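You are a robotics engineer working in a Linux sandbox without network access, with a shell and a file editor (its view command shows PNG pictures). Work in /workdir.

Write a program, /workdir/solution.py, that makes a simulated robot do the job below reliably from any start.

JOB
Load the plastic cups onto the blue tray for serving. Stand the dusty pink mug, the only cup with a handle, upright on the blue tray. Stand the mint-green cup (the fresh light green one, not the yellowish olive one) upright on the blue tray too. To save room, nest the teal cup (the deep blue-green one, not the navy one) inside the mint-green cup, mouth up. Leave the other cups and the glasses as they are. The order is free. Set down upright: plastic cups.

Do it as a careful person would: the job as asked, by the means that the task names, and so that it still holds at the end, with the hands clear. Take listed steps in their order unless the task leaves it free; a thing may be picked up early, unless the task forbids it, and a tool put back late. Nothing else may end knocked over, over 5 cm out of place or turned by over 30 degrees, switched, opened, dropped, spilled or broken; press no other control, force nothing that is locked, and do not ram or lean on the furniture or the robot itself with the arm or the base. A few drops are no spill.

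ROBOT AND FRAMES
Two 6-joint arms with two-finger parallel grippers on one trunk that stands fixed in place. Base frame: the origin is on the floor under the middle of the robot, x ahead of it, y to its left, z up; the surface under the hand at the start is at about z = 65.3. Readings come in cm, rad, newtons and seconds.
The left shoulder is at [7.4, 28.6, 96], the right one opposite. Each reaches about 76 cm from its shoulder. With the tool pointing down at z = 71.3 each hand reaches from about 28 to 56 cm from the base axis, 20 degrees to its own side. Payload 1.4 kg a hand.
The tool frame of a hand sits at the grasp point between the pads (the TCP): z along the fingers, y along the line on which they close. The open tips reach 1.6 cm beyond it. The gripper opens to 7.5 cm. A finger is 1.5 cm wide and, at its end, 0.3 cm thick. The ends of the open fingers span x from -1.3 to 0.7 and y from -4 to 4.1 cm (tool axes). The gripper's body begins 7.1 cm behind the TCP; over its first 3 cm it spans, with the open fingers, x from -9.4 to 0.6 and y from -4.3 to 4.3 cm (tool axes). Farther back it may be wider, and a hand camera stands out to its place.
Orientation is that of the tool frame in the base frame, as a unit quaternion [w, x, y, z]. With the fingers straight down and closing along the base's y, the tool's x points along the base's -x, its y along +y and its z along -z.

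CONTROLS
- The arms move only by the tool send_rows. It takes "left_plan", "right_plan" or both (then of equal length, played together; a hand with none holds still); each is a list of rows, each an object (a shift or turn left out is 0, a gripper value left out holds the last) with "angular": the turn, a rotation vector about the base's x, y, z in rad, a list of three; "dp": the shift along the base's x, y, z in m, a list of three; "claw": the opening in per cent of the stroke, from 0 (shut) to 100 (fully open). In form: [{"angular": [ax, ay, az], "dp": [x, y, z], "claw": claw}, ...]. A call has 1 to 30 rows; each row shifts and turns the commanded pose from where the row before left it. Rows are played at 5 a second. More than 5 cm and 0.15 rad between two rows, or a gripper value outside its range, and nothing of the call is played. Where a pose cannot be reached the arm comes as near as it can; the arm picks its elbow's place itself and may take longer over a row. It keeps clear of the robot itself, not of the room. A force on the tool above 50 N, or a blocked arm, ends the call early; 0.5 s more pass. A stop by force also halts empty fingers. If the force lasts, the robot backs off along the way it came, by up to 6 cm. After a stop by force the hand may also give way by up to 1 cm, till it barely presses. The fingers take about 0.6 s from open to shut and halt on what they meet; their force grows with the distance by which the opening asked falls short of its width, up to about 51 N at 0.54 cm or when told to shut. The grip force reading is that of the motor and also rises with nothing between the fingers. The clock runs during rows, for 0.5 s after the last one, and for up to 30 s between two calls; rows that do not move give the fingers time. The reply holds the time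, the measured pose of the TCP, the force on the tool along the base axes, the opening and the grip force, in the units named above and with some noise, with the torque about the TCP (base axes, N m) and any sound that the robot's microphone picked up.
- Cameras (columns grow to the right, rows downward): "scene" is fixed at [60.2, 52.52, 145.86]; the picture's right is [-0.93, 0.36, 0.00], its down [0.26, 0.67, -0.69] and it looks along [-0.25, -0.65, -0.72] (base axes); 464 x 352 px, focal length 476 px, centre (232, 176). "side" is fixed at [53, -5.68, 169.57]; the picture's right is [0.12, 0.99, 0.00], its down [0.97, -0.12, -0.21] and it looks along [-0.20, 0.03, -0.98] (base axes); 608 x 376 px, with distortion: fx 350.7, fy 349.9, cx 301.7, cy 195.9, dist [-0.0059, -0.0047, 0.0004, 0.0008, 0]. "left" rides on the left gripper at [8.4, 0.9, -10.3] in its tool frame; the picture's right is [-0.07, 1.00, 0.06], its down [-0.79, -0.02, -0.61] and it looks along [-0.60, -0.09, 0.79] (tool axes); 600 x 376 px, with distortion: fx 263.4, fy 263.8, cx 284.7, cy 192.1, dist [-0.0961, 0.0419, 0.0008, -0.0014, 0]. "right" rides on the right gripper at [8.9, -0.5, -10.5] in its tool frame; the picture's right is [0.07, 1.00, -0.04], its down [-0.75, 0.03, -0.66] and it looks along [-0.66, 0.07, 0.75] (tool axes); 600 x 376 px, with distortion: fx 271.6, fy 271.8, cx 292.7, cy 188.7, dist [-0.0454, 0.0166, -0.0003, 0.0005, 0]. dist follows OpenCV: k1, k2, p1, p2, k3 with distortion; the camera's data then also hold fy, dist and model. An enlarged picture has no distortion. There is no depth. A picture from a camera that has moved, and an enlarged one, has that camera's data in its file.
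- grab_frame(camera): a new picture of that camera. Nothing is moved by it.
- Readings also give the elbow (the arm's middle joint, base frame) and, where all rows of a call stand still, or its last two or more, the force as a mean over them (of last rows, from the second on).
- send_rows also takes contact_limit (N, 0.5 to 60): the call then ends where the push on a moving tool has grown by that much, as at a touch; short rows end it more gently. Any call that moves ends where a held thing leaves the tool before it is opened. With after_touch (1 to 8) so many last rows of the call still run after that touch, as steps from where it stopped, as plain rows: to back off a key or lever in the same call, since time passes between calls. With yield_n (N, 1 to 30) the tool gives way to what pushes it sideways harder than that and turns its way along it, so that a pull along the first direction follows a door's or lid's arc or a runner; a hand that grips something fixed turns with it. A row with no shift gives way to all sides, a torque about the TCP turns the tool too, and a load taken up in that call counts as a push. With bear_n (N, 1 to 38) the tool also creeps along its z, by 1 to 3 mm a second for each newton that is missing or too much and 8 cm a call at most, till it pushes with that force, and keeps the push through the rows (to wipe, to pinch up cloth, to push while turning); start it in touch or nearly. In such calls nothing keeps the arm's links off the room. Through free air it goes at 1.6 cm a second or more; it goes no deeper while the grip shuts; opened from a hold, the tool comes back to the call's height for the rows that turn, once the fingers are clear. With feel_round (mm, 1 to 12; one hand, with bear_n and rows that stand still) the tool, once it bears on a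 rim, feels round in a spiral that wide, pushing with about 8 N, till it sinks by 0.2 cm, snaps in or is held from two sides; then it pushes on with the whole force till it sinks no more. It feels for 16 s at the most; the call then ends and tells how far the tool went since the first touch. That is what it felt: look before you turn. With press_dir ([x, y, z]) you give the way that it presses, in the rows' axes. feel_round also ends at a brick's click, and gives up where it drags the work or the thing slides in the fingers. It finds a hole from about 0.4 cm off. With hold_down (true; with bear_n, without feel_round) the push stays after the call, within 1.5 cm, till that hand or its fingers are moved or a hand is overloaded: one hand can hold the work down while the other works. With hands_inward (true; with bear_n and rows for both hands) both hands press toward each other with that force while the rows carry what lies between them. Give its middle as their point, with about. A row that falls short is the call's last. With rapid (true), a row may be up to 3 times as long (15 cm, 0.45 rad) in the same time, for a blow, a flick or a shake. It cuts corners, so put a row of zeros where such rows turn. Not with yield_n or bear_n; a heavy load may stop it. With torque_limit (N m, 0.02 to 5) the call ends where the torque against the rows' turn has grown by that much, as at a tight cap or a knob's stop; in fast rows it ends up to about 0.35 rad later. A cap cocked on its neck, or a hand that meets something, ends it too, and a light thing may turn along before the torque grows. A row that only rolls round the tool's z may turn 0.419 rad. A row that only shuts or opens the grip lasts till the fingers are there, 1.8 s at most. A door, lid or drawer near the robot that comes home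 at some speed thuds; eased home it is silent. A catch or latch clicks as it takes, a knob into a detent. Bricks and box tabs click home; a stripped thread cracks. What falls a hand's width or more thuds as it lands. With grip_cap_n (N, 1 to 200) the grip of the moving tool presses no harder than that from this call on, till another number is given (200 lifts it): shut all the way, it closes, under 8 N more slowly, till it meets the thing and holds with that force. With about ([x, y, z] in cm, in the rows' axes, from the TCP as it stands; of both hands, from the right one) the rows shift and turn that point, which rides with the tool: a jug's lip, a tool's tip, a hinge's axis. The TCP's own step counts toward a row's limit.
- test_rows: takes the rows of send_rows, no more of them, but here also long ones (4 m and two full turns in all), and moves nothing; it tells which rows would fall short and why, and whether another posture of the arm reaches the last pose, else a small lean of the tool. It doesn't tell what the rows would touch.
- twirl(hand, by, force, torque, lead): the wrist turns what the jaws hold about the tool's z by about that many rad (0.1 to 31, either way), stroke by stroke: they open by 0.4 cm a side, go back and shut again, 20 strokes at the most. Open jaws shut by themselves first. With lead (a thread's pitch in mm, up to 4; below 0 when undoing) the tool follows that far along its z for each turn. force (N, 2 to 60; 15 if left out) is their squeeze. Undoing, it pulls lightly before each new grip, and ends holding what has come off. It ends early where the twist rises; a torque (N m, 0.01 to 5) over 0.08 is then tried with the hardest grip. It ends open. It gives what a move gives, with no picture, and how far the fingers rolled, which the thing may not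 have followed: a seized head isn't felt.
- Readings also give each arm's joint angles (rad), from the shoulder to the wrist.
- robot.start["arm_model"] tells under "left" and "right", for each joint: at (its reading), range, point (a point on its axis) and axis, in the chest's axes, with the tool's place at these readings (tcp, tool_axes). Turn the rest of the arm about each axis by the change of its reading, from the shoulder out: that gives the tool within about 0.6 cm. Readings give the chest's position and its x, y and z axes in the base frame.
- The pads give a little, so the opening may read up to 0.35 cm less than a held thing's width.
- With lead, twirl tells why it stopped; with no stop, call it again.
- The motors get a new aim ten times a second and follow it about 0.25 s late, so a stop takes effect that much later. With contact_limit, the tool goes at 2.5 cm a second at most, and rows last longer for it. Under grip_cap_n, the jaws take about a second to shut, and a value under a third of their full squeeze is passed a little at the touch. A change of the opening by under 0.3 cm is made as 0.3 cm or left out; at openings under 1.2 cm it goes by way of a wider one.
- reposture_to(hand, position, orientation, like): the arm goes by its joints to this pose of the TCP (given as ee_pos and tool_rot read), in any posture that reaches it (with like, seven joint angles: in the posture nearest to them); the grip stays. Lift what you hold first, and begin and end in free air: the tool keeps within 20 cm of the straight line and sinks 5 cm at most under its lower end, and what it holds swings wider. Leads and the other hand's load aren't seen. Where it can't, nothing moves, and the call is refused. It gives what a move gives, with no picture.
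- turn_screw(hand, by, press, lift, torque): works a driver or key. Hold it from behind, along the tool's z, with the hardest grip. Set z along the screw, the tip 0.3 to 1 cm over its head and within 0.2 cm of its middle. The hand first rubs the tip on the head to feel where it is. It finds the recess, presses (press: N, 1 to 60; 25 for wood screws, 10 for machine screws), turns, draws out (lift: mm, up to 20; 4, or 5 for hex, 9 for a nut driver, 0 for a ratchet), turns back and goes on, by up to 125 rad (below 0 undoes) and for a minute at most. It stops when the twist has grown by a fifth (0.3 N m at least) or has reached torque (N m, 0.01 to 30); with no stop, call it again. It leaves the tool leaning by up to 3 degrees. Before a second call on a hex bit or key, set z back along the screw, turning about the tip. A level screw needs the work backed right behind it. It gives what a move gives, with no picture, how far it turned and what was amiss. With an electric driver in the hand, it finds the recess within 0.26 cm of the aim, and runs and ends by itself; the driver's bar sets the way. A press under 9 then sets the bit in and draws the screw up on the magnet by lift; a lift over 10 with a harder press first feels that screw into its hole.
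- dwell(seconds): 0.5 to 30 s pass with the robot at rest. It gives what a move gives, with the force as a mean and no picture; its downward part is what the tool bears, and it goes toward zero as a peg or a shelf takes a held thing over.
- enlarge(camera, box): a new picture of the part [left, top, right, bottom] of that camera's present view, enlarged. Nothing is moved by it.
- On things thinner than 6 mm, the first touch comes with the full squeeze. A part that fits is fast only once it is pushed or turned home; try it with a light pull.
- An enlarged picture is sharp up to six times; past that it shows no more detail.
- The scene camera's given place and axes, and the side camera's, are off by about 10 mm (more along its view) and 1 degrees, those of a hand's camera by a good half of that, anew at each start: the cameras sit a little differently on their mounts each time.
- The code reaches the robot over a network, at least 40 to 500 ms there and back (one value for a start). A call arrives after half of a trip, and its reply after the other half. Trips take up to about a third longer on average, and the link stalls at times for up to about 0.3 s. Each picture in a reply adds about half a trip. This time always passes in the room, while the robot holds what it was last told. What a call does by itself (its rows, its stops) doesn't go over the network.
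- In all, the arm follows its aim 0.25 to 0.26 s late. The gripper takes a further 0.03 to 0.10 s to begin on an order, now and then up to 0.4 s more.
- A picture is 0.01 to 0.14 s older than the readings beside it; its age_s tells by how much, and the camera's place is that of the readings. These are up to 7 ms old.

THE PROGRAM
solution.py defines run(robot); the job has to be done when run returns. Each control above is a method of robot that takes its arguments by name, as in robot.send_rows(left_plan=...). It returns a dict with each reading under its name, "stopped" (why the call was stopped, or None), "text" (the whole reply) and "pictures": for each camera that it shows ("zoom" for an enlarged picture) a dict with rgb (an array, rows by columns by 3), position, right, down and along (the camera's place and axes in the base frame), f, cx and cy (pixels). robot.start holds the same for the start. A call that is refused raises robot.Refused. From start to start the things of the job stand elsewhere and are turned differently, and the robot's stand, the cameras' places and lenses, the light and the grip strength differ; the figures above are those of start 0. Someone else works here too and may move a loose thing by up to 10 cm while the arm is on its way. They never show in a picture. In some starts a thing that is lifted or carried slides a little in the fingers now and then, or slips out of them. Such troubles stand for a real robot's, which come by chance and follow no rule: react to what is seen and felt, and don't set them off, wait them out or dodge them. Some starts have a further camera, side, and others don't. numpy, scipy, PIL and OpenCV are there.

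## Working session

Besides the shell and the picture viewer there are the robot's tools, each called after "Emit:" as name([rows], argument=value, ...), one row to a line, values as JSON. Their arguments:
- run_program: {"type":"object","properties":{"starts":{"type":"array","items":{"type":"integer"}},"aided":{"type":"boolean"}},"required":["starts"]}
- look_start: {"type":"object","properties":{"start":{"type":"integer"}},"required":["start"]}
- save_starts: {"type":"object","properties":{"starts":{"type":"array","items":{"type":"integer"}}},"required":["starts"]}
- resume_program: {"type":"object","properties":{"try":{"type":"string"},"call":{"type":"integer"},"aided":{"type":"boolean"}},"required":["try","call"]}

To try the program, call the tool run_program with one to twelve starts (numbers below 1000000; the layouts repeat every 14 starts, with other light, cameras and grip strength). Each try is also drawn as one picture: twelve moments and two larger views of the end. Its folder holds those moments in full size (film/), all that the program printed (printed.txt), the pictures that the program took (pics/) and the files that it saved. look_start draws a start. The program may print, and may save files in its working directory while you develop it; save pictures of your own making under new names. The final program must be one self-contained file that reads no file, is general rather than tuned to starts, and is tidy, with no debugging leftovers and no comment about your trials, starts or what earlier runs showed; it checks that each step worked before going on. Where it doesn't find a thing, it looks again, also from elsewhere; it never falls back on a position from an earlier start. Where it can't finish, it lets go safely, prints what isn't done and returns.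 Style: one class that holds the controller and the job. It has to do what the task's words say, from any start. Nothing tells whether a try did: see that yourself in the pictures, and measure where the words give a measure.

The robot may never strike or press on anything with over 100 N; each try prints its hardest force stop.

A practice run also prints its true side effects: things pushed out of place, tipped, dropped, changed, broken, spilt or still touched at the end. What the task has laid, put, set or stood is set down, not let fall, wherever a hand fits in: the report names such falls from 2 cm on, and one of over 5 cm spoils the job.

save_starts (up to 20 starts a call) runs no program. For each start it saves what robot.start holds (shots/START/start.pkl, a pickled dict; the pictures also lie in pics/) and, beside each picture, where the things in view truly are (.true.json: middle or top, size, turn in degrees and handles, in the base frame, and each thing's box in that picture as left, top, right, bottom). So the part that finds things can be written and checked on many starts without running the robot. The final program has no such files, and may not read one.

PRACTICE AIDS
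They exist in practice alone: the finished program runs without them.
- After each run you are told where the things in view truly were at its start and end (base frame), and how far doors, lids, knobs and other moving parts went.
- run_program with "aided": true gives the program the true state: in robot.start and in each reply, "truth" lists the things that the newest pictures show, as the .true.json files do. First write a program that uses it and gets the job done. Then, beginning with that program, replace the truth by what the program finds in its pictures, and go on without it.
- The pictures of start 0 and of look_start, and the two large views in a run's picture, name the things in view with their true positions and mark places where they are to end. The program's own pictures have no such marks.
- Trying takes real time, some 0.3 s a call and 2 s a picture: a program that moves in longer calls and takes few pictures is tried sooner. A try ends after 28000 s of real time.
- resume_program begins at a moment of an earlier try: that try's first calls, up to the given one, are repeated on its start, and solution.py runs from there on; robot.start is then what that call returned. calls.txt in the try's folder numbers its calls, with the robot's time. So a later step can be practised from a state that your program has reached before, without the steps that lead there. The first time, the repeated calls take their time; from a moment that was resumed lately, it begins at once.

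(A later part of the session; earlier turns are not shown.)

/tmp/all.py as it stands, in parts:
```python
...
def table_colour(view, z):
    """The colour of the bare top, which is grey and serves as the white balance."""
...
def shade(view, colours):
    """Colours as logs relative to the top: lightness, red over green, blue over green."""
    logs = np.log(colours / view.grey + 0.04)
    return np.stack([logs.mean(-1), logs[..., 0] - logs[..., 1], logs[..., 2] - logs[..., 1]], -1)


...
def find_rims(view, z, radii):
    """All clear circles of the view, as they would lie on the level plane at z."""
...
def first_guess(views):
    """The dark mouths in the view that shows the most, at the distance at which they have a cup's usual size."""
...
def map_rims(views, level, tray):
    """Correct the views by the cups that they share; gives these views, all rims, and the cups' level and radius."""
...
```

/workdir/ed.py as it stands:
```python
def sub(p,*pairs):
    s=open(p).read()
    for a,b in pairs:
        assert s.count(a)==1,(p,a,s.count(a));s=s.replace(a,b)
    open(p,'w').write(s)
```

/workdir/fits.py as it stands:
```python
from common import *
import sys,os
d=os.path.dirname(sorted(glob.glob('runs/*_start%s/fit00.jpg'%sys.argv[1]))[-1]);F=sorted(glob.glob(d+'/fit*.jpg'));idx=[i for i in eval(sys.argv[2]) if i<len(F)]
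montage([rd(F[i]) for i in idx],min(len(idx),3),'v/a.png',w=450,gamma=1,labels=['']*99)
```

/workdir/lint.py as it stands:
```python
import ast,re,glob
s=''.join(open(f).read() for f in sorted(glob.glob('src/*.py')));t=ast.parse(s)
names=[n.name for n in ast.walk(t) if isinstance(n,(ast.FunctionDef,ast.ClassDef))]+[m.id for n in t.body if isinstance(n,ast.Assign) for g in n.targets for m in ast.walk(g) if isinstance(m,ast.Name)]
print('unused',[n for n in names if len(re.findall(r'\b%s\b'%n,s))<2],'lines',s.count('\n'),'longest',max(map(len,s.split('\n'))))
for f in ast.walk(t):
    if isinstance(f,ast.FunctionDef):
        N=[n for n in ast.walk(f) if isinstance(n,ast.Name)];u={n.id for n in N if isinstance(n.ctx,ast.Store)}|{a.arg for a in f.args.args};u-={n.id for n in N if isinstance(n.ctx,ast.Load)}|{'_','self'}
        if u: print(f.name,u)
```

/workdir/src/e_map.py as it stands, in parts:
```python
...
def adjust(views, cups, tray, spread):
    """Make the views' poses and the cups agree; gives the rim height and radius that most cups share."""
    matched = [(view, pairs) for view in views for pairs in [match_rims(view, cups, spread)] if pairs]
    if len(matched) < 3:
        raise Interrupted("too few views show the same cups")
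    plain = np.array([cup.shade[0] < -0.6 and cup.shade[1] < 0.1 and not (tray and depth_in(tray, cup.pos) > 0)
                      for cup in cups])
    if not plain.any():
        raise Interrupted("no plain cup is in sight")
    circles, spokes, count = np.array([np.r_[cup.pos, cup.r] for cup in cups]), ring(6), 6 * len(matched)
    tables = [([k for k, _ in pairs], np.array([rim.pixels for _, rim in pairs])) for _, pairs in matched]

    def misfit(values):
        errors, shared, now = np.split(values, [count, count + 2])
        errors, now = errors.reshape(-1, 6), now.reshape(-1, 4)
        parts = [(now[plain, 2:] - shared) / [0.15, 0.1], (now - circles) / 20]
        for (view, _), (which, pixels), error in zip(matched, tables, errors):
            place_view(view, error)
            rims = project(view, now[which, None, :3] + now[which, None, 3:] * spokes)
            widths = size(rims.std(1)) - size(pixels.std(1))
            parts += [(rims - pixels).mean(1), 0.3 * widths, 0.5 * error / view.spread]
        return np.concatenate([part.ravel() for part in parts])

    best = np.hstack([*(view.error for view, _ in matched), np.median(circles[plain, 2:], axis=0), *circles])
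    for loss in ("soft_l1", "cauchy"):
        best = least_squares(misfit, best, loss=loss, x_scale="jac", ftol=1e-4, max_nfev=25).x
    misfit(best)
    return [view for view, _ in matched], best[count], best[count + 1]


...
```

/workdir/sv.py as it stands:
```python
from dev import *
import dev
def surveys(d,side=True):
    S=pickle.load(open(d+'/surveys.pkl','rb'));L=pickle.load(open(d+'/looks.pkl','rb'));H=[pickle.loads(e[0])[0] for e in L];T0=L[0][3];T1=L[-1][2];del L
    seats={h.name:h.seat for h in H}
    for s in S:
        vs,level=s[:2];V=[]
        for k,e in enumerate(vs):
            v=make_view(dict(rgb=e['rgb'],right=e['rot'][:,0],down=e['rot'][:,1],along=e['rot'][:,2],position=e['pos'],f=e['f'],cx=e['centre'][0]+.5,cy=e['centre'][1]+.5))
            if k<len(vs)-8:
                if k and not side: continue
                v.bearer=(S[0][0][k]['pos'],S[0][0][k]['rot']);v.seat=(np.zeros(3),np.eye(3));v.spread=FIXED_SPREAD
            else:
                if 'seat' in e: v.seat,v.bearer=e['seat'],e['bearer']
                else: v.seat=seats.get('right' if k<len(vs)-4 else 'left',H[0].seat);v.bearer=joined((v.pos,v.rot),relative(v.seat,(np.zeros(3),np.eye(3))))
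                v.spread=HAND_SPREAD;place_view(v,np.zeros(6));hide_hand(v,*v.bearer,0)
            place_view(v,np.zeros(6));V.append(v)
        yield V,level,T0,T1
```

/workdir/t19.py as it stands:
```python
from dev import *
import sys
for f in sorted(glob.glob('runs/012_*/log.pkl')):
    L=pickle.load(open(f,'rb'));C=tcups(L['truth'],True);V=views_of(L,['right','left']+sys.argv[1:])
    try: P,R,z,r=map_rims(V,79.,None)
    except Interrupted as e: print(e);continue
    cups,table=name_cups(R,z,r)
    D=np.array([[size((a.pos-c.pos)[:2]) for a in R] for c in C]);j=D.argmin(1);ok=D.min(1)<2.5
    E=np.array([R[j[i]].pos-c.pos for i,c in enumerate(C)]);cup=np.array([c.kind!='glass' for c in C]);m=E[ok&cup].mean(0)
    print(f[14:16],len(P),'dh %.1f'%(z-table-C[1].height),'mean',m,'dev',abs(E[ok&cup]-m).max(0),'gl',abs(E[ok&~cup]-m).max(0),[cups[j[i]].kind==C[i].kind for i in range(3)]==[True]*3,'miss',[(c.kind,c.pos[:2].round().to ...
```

```bash
cd /workdir && grep -B6 -A10 "TEXT" runs/028_start202/out.txt | cut -c1-210; grep "NEST" runs/028_start202/out.txt
```

```text
    claw 0 0.48 [20.4 -1.9 80.7]
    glide [20.4 -1.9 82.7] miss [0.11, -0.16, 0.07] F [0.8, 0.1, -2.4]
    fit see_load 159 0.72 [0.1 2.7 7.9] [-0.12, -0.16, 0.05]
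    fit see_load 154 0.74 [0.3 0.2 1.2] [-0.02, 0.03, -0.03]
    fit look 344 0.66 [ 0.  -0.3 -0.2] [0.06, 0.06, -0.17]
  LOOK 14 t206 l [20.4 -2.1 82.9] w 0.49 err [-1.8 -1.6  2.1] [-3.8 -2.4 -2.7] tilt 2 depth -0.9 mint [47.0, 23.0, 80.3] t0 | plas [20.0, -0.6, 82.1] t4
  TEXT left hand out of reach, approached as far as the arm can: row 6 (row 6: joint 4 at its end (1 is at the shoulder); short by 0.9 cm and 0.0 rad)
  carry to None
Looking again: the arm fell short
    fit see_load 154 0.76 [0.6 0.3 2.4] [-0.07, 0.11, -0.05]
    fit see_load 154 0.77 [0.1 0.4 0.7] [0.02, 0.03, -0.03]
    fit look 379 0.64 [ 0.4 -0.2 -0. ] [0.16, 0.13, -0.22]
  LOOK 15 t224 l [20.  -1.9 85. ] w 0.49 err [-2.2 -1.4  2.1] [-4.  -2.5 -2.5] tilt 4 depth -0.9 mint [47.0, 23.0, 80.3] t0 | plas [19.6, -0.3, 84.0] t4
    glide [20.4 -1.1 80.3] miss [-0.34, -0.01, 0.68] F [1.5, -1.4, 6.4]
    claw 2.2 2.19 [20.  -0.8 80.3]
    glide [20.  -0.8 84.3] miss [-0.08, 0.21, 0.0] F [1.1, -0.1, -2.3]
    glide [19.9 -0.5 94.5] miss [-0.02, 0.23, 0.04] F [0.2, -0.2, -2.4]
--
    claw 2.2 2.24 [54.7 10.6 85.7]
    glide [54.7 10.6 89.7] miss [0.32, 0.19, 1.07] F [-11.9, -10.2, -2.3]
    fit look 288 0.79 [ 0.6 -0.6  0.3] [0.2, 0.07, -0.17]
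    fit look 169 0.90 [-0. -0.  0.] [-0.04, -0.05, 0.06]
  LOOK 34 t464 r [54.8 10.7 90.9] w 2.24 err [-0.2  2.5 -0.5] [ 0.2 -0.7 -1.5]  mug [53.0, 15.4, 81.0] t0 | mint [47.0, 23.0, 80.3] t0 | plas [47.0, 23.0, 83.4] t1
    glide [54.8 10.7 97.9] miss [-0.52, -0.42, -0.09] F [-0.6, 0.2, -1.9]
  TEXT right hand out of reach, approached as far as the arm can: row 8 (row 8: the arm is stretched; short by 0.8 cm and 0.017 rad)
Looking again: the arm fell short
    claw 0 0.0 [ 18.8 -45.1 104.7]
    claw 0 0.0 [ 19.   44.9 104.4]
SURVEY t547 table 74.88907387372791 [('mug', array([52.7, 14.3, 87.2])), ('teal', array([47.8, 23.6, 88.6])), ('mint', array([47.8, 23.6, 85.3]))] 11 (array([59.5, 18.2, 76.9]), array([19.5, 13.5])) []
The mug and the nested cups stand on the blue tray.
  NEST true [ 0.3  0.3 12.4] est-true [-0.18, -0.34, 0.11] hd 17 side -1.0
  NEST true [-0.1  0.1 11.5] est-true [0.11, -0.08, -0.29] hd 16 side -1.0
  NEST true [ 0.   0.  10.8] est-true [0.07, -0.0, -0.16] hd 16 side -1.0
  NEST true [ 0.1  0.  10.6] est-true [0.07, -0.01, -0.24] hd 16 side -1.0
  NEST true [0.2 0.  9.3] est-true [0.07, -0.12, -0.18] hd 16 side -1.0
```

```bash
cd /workdir && export OMP_NUM_THREADS=1 && grep "^SURVEY\|LOOK\|find_seat\|^PLAN" runs/028_start202/out.txt | sed 's/array//g; s/ mint \[47.*t0 |//; s/ mint \[47.*t0//' | cut -c1-190 | head -32; python fits.py 202 "[10,11,12,13,14,21]"
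```

```text
    fit find_seat 130 0.84 [ 0.1 -0.3  0.1] [-0.23, 0.0, -0.08]
    fit find_seat 130 0.85 [-0.2 -0.3  0.3] [0.13, -0.13, -0.38]
SURVEY t100 table 71.07355687338851 [('mint', ([39.3, -3.2, 81.4])), ('mug', ([61.3, -4.3, 83. ])), ('teal', ([16.5, -2.3, 81.6]))] 11 (([57.9, 15.6, 73.1]), ([20.4, 14.4])) ['mint', 'teal',
PLAN mint l hd-90 t10 gap3.6 room0.69
  LOOK 2 t123 l [36.3 -3.2 92.9] w 3.01 err [-1.9 -1.3  1.8] [-2.7 -2.5 -1.9]  
  LOOK 3 t128 l [35.5 -2.5 87. ] w 3.01 err [-1.9 -1.3  1.8] [-2.7 -2.4 -2.7]  
  LOOK 4 t131 l [35.4 -2.2 85. ] w 3.01 err [-2.4 -1.4  1.4] [-2.9 -2.4 -2.9]  
  LOOK 5 t137 l [35.6 -1.9 80.8] w 3.01 err [-2.5 -2.6  1.3] [-2.9 -2.3 -3.1]  
  LOOK 6 t143 l [35.6 -2.  82.9] w 0.58 err [-1.7 -1.7  1.5] [-2.8 -2.5 -2.4] tilt 1 depth -0.9 mint [41.1, -0.8, 81.6] t2
  LOOK 7 t154 l [41.5 21.4 86.3] w 0.58 err [-1.3 -3.3  2.2] [-2.5 -1.7 -2.1] tilt 0 depth -0.8 mint [47.0, 24.0, 85.1] t2
  LOOK 8 t158 l [41.4 21.1 83.3] w 0.58 err [-1.2 -4.3  2.2] [-2.5 -1.2 -2.1] tilt 1 depth -0.9 mint [46.7, 23.4, 82.0] t1
  LOOK 9 t166 l [41.4 20.3 84. ] w 2.18 err [-1.9 -3.1  2.5] [-2.5 -1.5 -2.7] 
PLAN teal l hd-96 t20 gap0.5 room0.85
  LOOK 10 t187 l [19.  -3.1 94.9] w 2.98 err [-2.2 -0.8  1.3] [-3.7 -2.2 -2. ] 
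  LOOK 11 t191 l [19.9 -2.6 87.5] w 2.98 err [-1.9 -1.9  1.6] [-4.  -2.5 -2.7] 
  LOOK 12 t195 l [20.5 -2.  84.9] w 2.98 err [-1.9 -2.1  1.7] [-3.9 -2.4 -2.8] 
  LOOK 13 t200 l [20.4 -1.9 80.8] w 2.98 err [-1.8 -1.9  1.9] [-3.7 -2.3 -2.9] 
  LOOK 14 t206 l [20.4 -2.1 82.9] w 0.49 err [-1.8 -1.6  2.1] [-3.8 -2.4 -2.7] tilt 2 depth -0.9 plas [20.0, -0.6, 82.1] t4
  LOOK 15 t224 l [20.  -1.9 85. ] w 0.49 err [-2.2 -1.4  2.1] [-4.  -2.5 -2.5] tilt 4 depth -0.9 plas [19.6, -0.3, 84.0] t4
SURVEY t316 table 74.81936663046396 [('mug', ([62.2, -0.9, 86.6])), ('mint', ([47.7, 23.9, 85.4])), ('teal', ([19.8,  1.7, 84.8]))] 11 (([59.4, 18.2, 76.8]), ([19.5, 13.2])) ['teal', 'mug']
PLAN teal l hd-108 t15 gap3.8 room0.72
  LOOK 16 t331 l [23.   1.5 96.4] w 2.99 err [-1.1 -2.   1.7] [-0.5  0.1 -0. ]  plas [19.7, 0.6, 79.9] t0
  LOOK 17 t335 l [22.9  1.4 91.4] w 2.99 err [-1.2 -2.4  2.1] [-0.6  0.2 -0.1]  plas [19.7, 0.6, 79.9] t0
  LOOK 18 t338 l [23.1  1.2 88.4] w 2.99 err [-1.3 -2.3  2.2] [-0.5  0.3 -0. ]  plas [19.7, 0.6, 79.9] t0
  LOOK 19 t344 l [23.2  1.2 84.2] w 2.99 err [-1.6 -1.8  2.7] [-0.5  0.4 -0.1]  plas [19.7, 0.6, 79.9] t0
  LOOK 20 t350 l [23.1  1.5 86.2] w 0.49 err [-1.1 -1.4  2.4] [-0.6  0.6  0.2] tilt 2 depth -0.7 plas [19.5, 0.7, 81.9] t3
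  LOOK 21 t368 l [46.6 27.1 98.2] w 0.49 err [-2.1 -4.4  1.5] [0.2 0.6 0.7] tilt 1 depth -0.7 plas [48.1, 23.2, 93.9] t2
  LOOK 22 t371 l [46.4 27.2 96.8] w 0.49 err [-2.  -4.8  1.3] [0.5 0.8 0.4] tilt 1 depth -0.7 plas [47.3, 23.3, 92.7] t2
  LOOK 23 t374 l [46. 27. 96.] w 0.49 err [-2.2 -5.   1.1] [0.5 0.9 0.4] tilt 0 depth -0.6 plas [46.9, 23.1, 91.8] t2
  LOOK 24 t377 l [46.1 26.8 95.4] w 0.49 err [-1.7 -5.2  1.1] [0.5 0.8 0.4] tilt 0 depth -0.7 plas [47.0, 23.0, 91.1] t2
  LOOK 25 t379 l [46.2 26.8 95.1] w 0.49 err [-1.9 -5.4  1. ] [0.4 0.7 0.4] tilt 1 depth -0.7 plas [47.1, 23.0, 90.9] t2
  LOOK 26 t382 l [46.3 26.8 94. ] w 0.49 err [-1.7 -5.1  0.9] [0.5 0.7 0.5] tilt 0 depth -0.7 plas [47.2, 23.0, 89.6] t2
```

View /workdir/v/a.png

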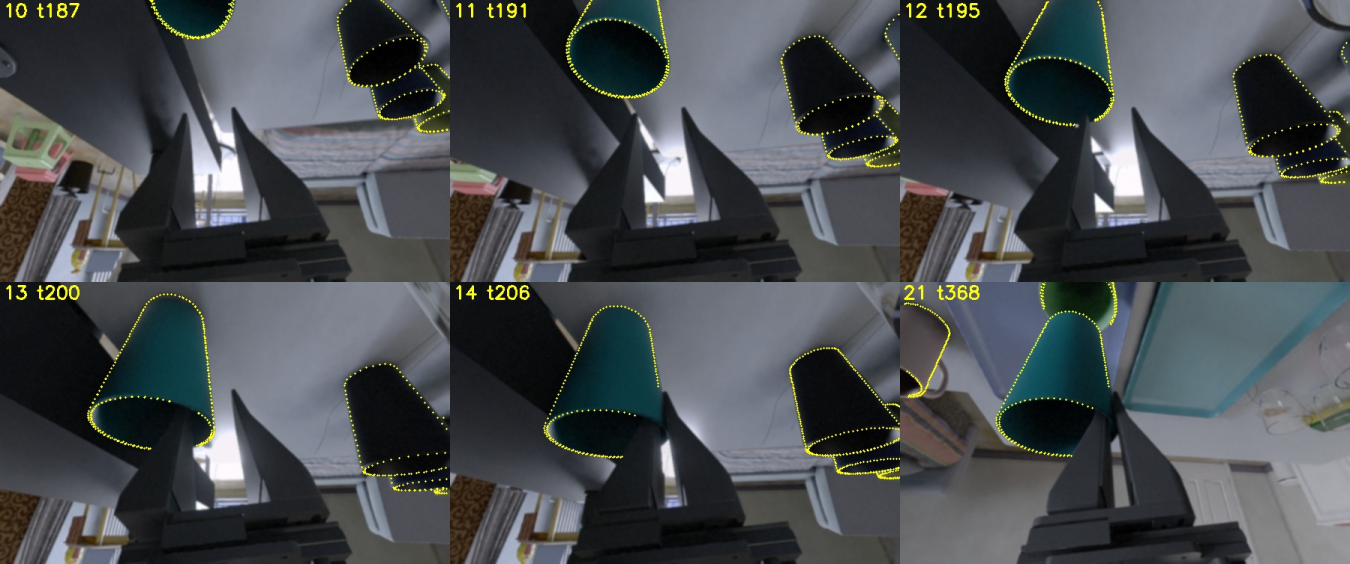

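```bash
cd /workdir && export OMP_NUM_THREADS=1 && cat > t21.py <<'EOF'
from sv import *
import sys
_l=least_squares;_m=match_rims;N=[]
def mr(*a):
    p=_m(*a);N.append(len(p));return p
def ls(f,x,**k):
    r=_l(f,x,**k);n=6*sum(map(bool,N[-len(V):]))
    print(N[-len(V):],k.get('loss'),r.nfev,r.status,'%.1f'%r.cost,r.x[n:n+2],r.x[:n].reshape(-1,6)[:,5].round(1));return r
dev.least_squares=ls;dev.match_rims=mr
V,level,T0,T1=next(surveys('runs/028_start202'));print(T0[2]['foot_top_z'],[v.pos for v in V[:2]])
P,rims,lv,r=map_rims(V,level,None)
V,level,T0,T1=next(surveys('runs/028_start202'))
for v in V:
    v.grey=table_colour(v,69.5);v.rims=find_rims(v,79,np.arange(2.4,5.6,.16));print([round(float(q.r),1) for q in v.rims if q.vote>.55 and q.shade[0]<-.5])
print([(q.pos.round(1).tolist()) for q in first_guess(V)])
EOF
python t21.py
```

```text
[74.9, 84.9] [array([ 94.55,  47.1 , 144.33]), array([ 38.45,   8.36, 177.51])]
[8, 6, 4, 3, 4, 0, 0, 5, 3, 5] soft_l1 25 0 89.5 [79.42  3.76] [-0.   2.5 -3.3 -3.   0.3 -1.1 -0.8 -0.3]
[8, 6, 4, 3, 4, 0, 0, 5, 3, 5] cauchy 25 0 11.5 [84.51  3.47] [ 0.5  1.  -0.6  0.6 -0.4 -0.4  0.2  0. ]
[10, 10, 5, 5, 7, 6, 0, 7, 7, 9] soft_l1 25 0 44.4 [84.97  3.4 ] [ 1.1  0.2 -0.5 -0.2 -0.2  0.1  0.6 -0.1  0.3]
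[10, 10, 5, 5, 7, 6, 0, 7, 7, 9] cauchy 12 2 30.3 [85.07  3.41] [ 1.   0.1 -0.4 -0.3 -0.2  0.1  0.7 -0.1  0.2]
[4.7, 3.7, 3.6, 3.7, 3.8, 3.7, 3.9, 3.6]
[4.6, 3.8, 3.7, 3.6, 3.7, 3.6, 3.7, 3.6]
[4.4, 4.3, 5.8, 4.5, 4.3]
[4.4, 4.3, 3.8, 3.6]
[5.8, 4.5, 4.5, 4.4, 4.5, 3.2, 2.9]
[4.6, 4.4, 4.6, 3.3]
[4.5]
[4.0, 3.5, 3.5, 4.0, 4.9]
[4.4, 5.2, 3.3, 3.3]
[3.6, 3.1, 3.4, 3.2, 3.2, 3.7]
[[58.9, -7.1, 79.0], [52.2, -30.3, 79.0], [42.8, -24.5, 79.0], [56.2, -19.7, 79.0], [45.9, -11.9, 79.0], [36.9, -5.1, 79.0], [13.3, -4.7, 79.0], [35.1, -15.3, 79.0]]
```

```bash
cd /workdir && export OMP_NUM_THREADS=1 && python - <<'EOF'
from ed import sub
sub('src/e_map.py',
('''    for loss in ("soft_l1", "cauchy"):
        best = least_squares(misfit, best, loss=loss, x_scale="jac", ftol=1e-4, max_nfev=25).x
''','''    for outlier in (100, 8, 3, 1.5, 1, 1):
        weights = 1 / np.hypot(1, misfit(best) / outlier)
        best = least_squares(misfit, best, args=(weights,), ftol=1e-3, max_nfev=12).x
'''),("def misfit(values):","def misfit(values, weights=1):"),("return np.concatenate([part.ravel()","return weights * np.concatenate([part.ravel()"))
EOF
sed -i '/^V,level,T0,T1=next(surveys(.runs\/028_start202.))$/,$d' t21.py; time python t21.py; (python t18.py '[0]' > /tmp/r1.txt & python t19.py scene side > /tmp/r2.txt; wait); cat /tmp/r1.txt /tmp/r2.txt;  (python t18.py '[0]' side > /tmp/r1.txt & python t19.py > /tmp/r2.txt; wait); cat /tmp/r1.txt /tmp/r2.txt
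```

```text
[74.9, 84.9] [array([ 94.55,  47.1 , 144.33]), array([ 38.45,   8.36, 177.51])]
[8, 6, 4, 3, 4, 0, 0, 5, 3, 5] None 5 2 13.3 [84.91  3.41] [ 0.2  0.4 -0.5  0.7 -0.3 -0.4  0.3  0.1]
[8, 6, 4, 3, 4, 0, 0, 5, 3, 5] None 3 2 13.8 [84.9   3.41] [ 0.2  0.4 -0.5  0.7 -0.3 -0.4  0.3  0.1]
[8, 6, 4, 3, 4, 0, 0, 5, 3, 5] None 2 2 13.1 [84.9   3.41] [ 0.2  0.4 -0.5  0.7 -0.3 -0.4  0.3  0.1]
[8, 6, 4, 3, 4, 0, 0, 5, 3, 5] None 3 2 11.3 [84.91  3.42] [ 0.2  0.4 -0.5  0.7 -0.3 -0.4  0.3  0.1]
[8, 6, 4, 3, 4, 0, 0, 5, 3, 5] None 3 2 9.3 [84.91  3.42] [ 0.1  0.3 -0.5  0.7 -0.3 -0.3  0.3  0.1]
[8, 6, 4, 3, 4, 0, 0, 5, 3, 5] None 3 2 9.1 [84.91  3.42] [ 0.1  0.3 -0.5  0.7 -0.3 -0.3  0.3  0.1]
[10, 10, 5, 5, 7, 6, 0, 7, 7, 9] None 4 2 64.6 [85.03  3.37] [ 1.   0.2 -0.5 -0.   0.   0.2  0.5 -0.2 -0.1]
[10, 10, 5, 5, 7, 6, 0, 7, 7, 9] None 2 2 61.1 [85.04  3.37] [ 1.   0.2 -0.5 -0.1  0.   0.2  0.5 -0.2 -0.1]
[10, 10, 5, 5, 7, 6, 0, 7, 7, 9] None 3 2 47.2 [85.04  3.38] [ 1.   0.2 -0.5 -0.1  0.   0.1  0.6 -0.1 -0. ]
[10, 10, 5, 5, 7, 6, 0, 7, 7, 9] None 3 2 29.2 [85.08  3.39] [ 0.9  0.1 -0.5 -0.2  0.   0.1  0.6 -0.2 -0. ]
[10, 10, 5, 5, 7, 6, 0, 7, 7, 9] None 3 2 19.3 [85.14  3.39] [ 0.9  0.  -0.4 -0.2  0.1  0.1  0.7 -0.2  0. ]
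[10, 10, 5, 5, 7, 6, 0, 7, 7, 9] None 3 2 18.4 [85.17  3.39] [ 0.8  0.  -0.4 -0.3  0.1  0.   0.7 -0.2  0. ]
0 mean [ 0.04 -0.03  0.12 -0.58 -0.2 ] sd [0.24 0.19 0.06 0.5  0.15] 
  teal [ 0.1 -0.2  0.2  0.4 -0.1 -0.1 -0.1  0.4  0.2 -0.1  0.4  0.2 -0.1 -0.5 -0.   0. ]
29 10 dh 0.1 mean [ 0.17 -0.09 -0.64] dev [0.2  0.27 0.15] gl [0.38 0.57 0.15] True miss []
31 10 dh -0.1 mean [ 0.05 -0.19 -0.62] dev [0.2  0.32 0.15] gl [0.67 0.67 0.35] True miss []
32 10 dh -0.1 mean [0.13 0.83 0.21] dev [0.1  0.28 0.14] gl [0.48 0.52 0.54] True miss []
33 10 dh 0.0 mean [ 0.2  -0.12  0.28] dev [0.21 0.23 0.16] gl [0.78 0.22 0.16] True miss []
34 10 dh -0.1 mean [ 0.51  0.52 -0.25] dev [0.23 0.36 0.21] gl [0.52 0.54 0.29] True miss []
35 10 dh -0.0 mean [-0.21 -0.36 -0.28] dev [0.2  0.1  0.13] gl [0.47 0.3  0.32] True miss []
36 10 dh -0.1 mean [-0.48  0.32 -0.35] dev [0.15 0.15 0.1 ] gl [1.25 0.43 0.5 ] True miss []
37 10 dh 0.3 mean [ 0.75 -0.89 -0.66] dev [0.48 0.22 0.27] gl [0.68 0.41 0.23] True miss []
38 10 dh -0.1 mean [ 0.12 -0.24  0.18] dev [0.18 0.16 0.24] gl [0.4  0.11 0.34] True miss []
39 10 dh 0.0 mean [-0.32 -0.41 -0.06] dev [0.21 0.06 0.11] gl [0.12 0.17 0.19] True miss []
40 9 dh 0.2 mean [ 0.07  0.33 -0.34] dev [0.24 0.45 0.15] gl [0.85 1.07 0.45] True miss []
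44 10 dh 0.1 mean [ 0.28  0.51 -0.18] dev [0.2  0.18 0.1 ] gl [0.42 0.56 0.3 ] True miss []
0 mean [ 0.07 -0.02  0.1  -0.63 -0.16] sd [0.24 0.23 0.05 0.54 0.13] 
  teal [ 0.3 -0.2  0.4  0.4 -0.1  0.1 -0.1  0.2 -0.   0.1  0.4  0.2 -0.1 -0.5 -0.   0. ]
29 8 dh 0.1 mean [ 0.25  0.   -0.65] dev [0.2  0.29 0.45] gl [0.19 0.44 0.15] True miss []
31 8 dh -0.1 mean [ 0.09 -0.48 -0.76] dev [0.36 0.64 0.2 ] gl [0.65 0.63 0.2 ] True miss []
32 8 dh -0.2 mean [-0.13  0.71  0.31] dev [0.29 0.45 0.14] gl [0.38 0.34 0.46] True miss [('glass', [29.0, 30.0])]
33 8 dh -0.2 mean [-0.45 -0.11  0.67] dev [0.63 0.3  0.31] gl [1.38 0.27 0.41] True miss []
34 8 dh -0.5 mean [0.04 0.86 0.41] dev [0.49 0.37 0.34] gl [1.   0.21 0.84] True miss []
35 8 dh -0.0 mean [-0.45 -0.56 -0.46] dev [0.29 0.4  0.13] gl [1.06 0.36 0.13] True miss [('glass', [27.0, 26.0])]
36 8 dh -0.4 mean [-0.44  0.58  0.23] dev [0.17 0.39 0.15] gl [0.69 0.79 0.35] True miss []
37 8 dh 0.2 mean [ 0.85 -0.64 -0.68] dev [0.56 0.45 0.18] gl [0.84 0.16 0.28] True miss []
38 8 dh -0.2 mean [ 0.15 -0.25  0.37] dev [0.15 0.07 0.14] gl [0.3  0.08 0.64] True miss []
39 8 dh -0.1 mean [-0.67  0.03  0.13] dev [0.37 0.28 0.14] gl [0.28 0.6  0.96] True miss []
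40 7 dh 0.1 mean [-0.13  0.3  -0.14] dev [0.24 0.68 0.2 ] gl [0.92 0.5  0.2 ] True miss []
44 8 dh -0.0 mean [ 0.02  0.5  -0.19] dev [0.26 0.26 0.1 ] gl [0.62 0.31 0.2 ] True miss []
real	0m5.548s
user	0m5.312s
sys	0m0.268s
```

```bash
cd /workdir && python lint.py && cat src/*.py > solution.py && cp solution.py final_v2.py && python -c "import solution" && grep -n -i "truth\|open(\|pickle\|trial \|NOSIDE" solution.py; grep -c "" solution.py
```

```text
unused ['__init__'] lines 1152 longest 118
rim_votes {'vote'}
1152
```

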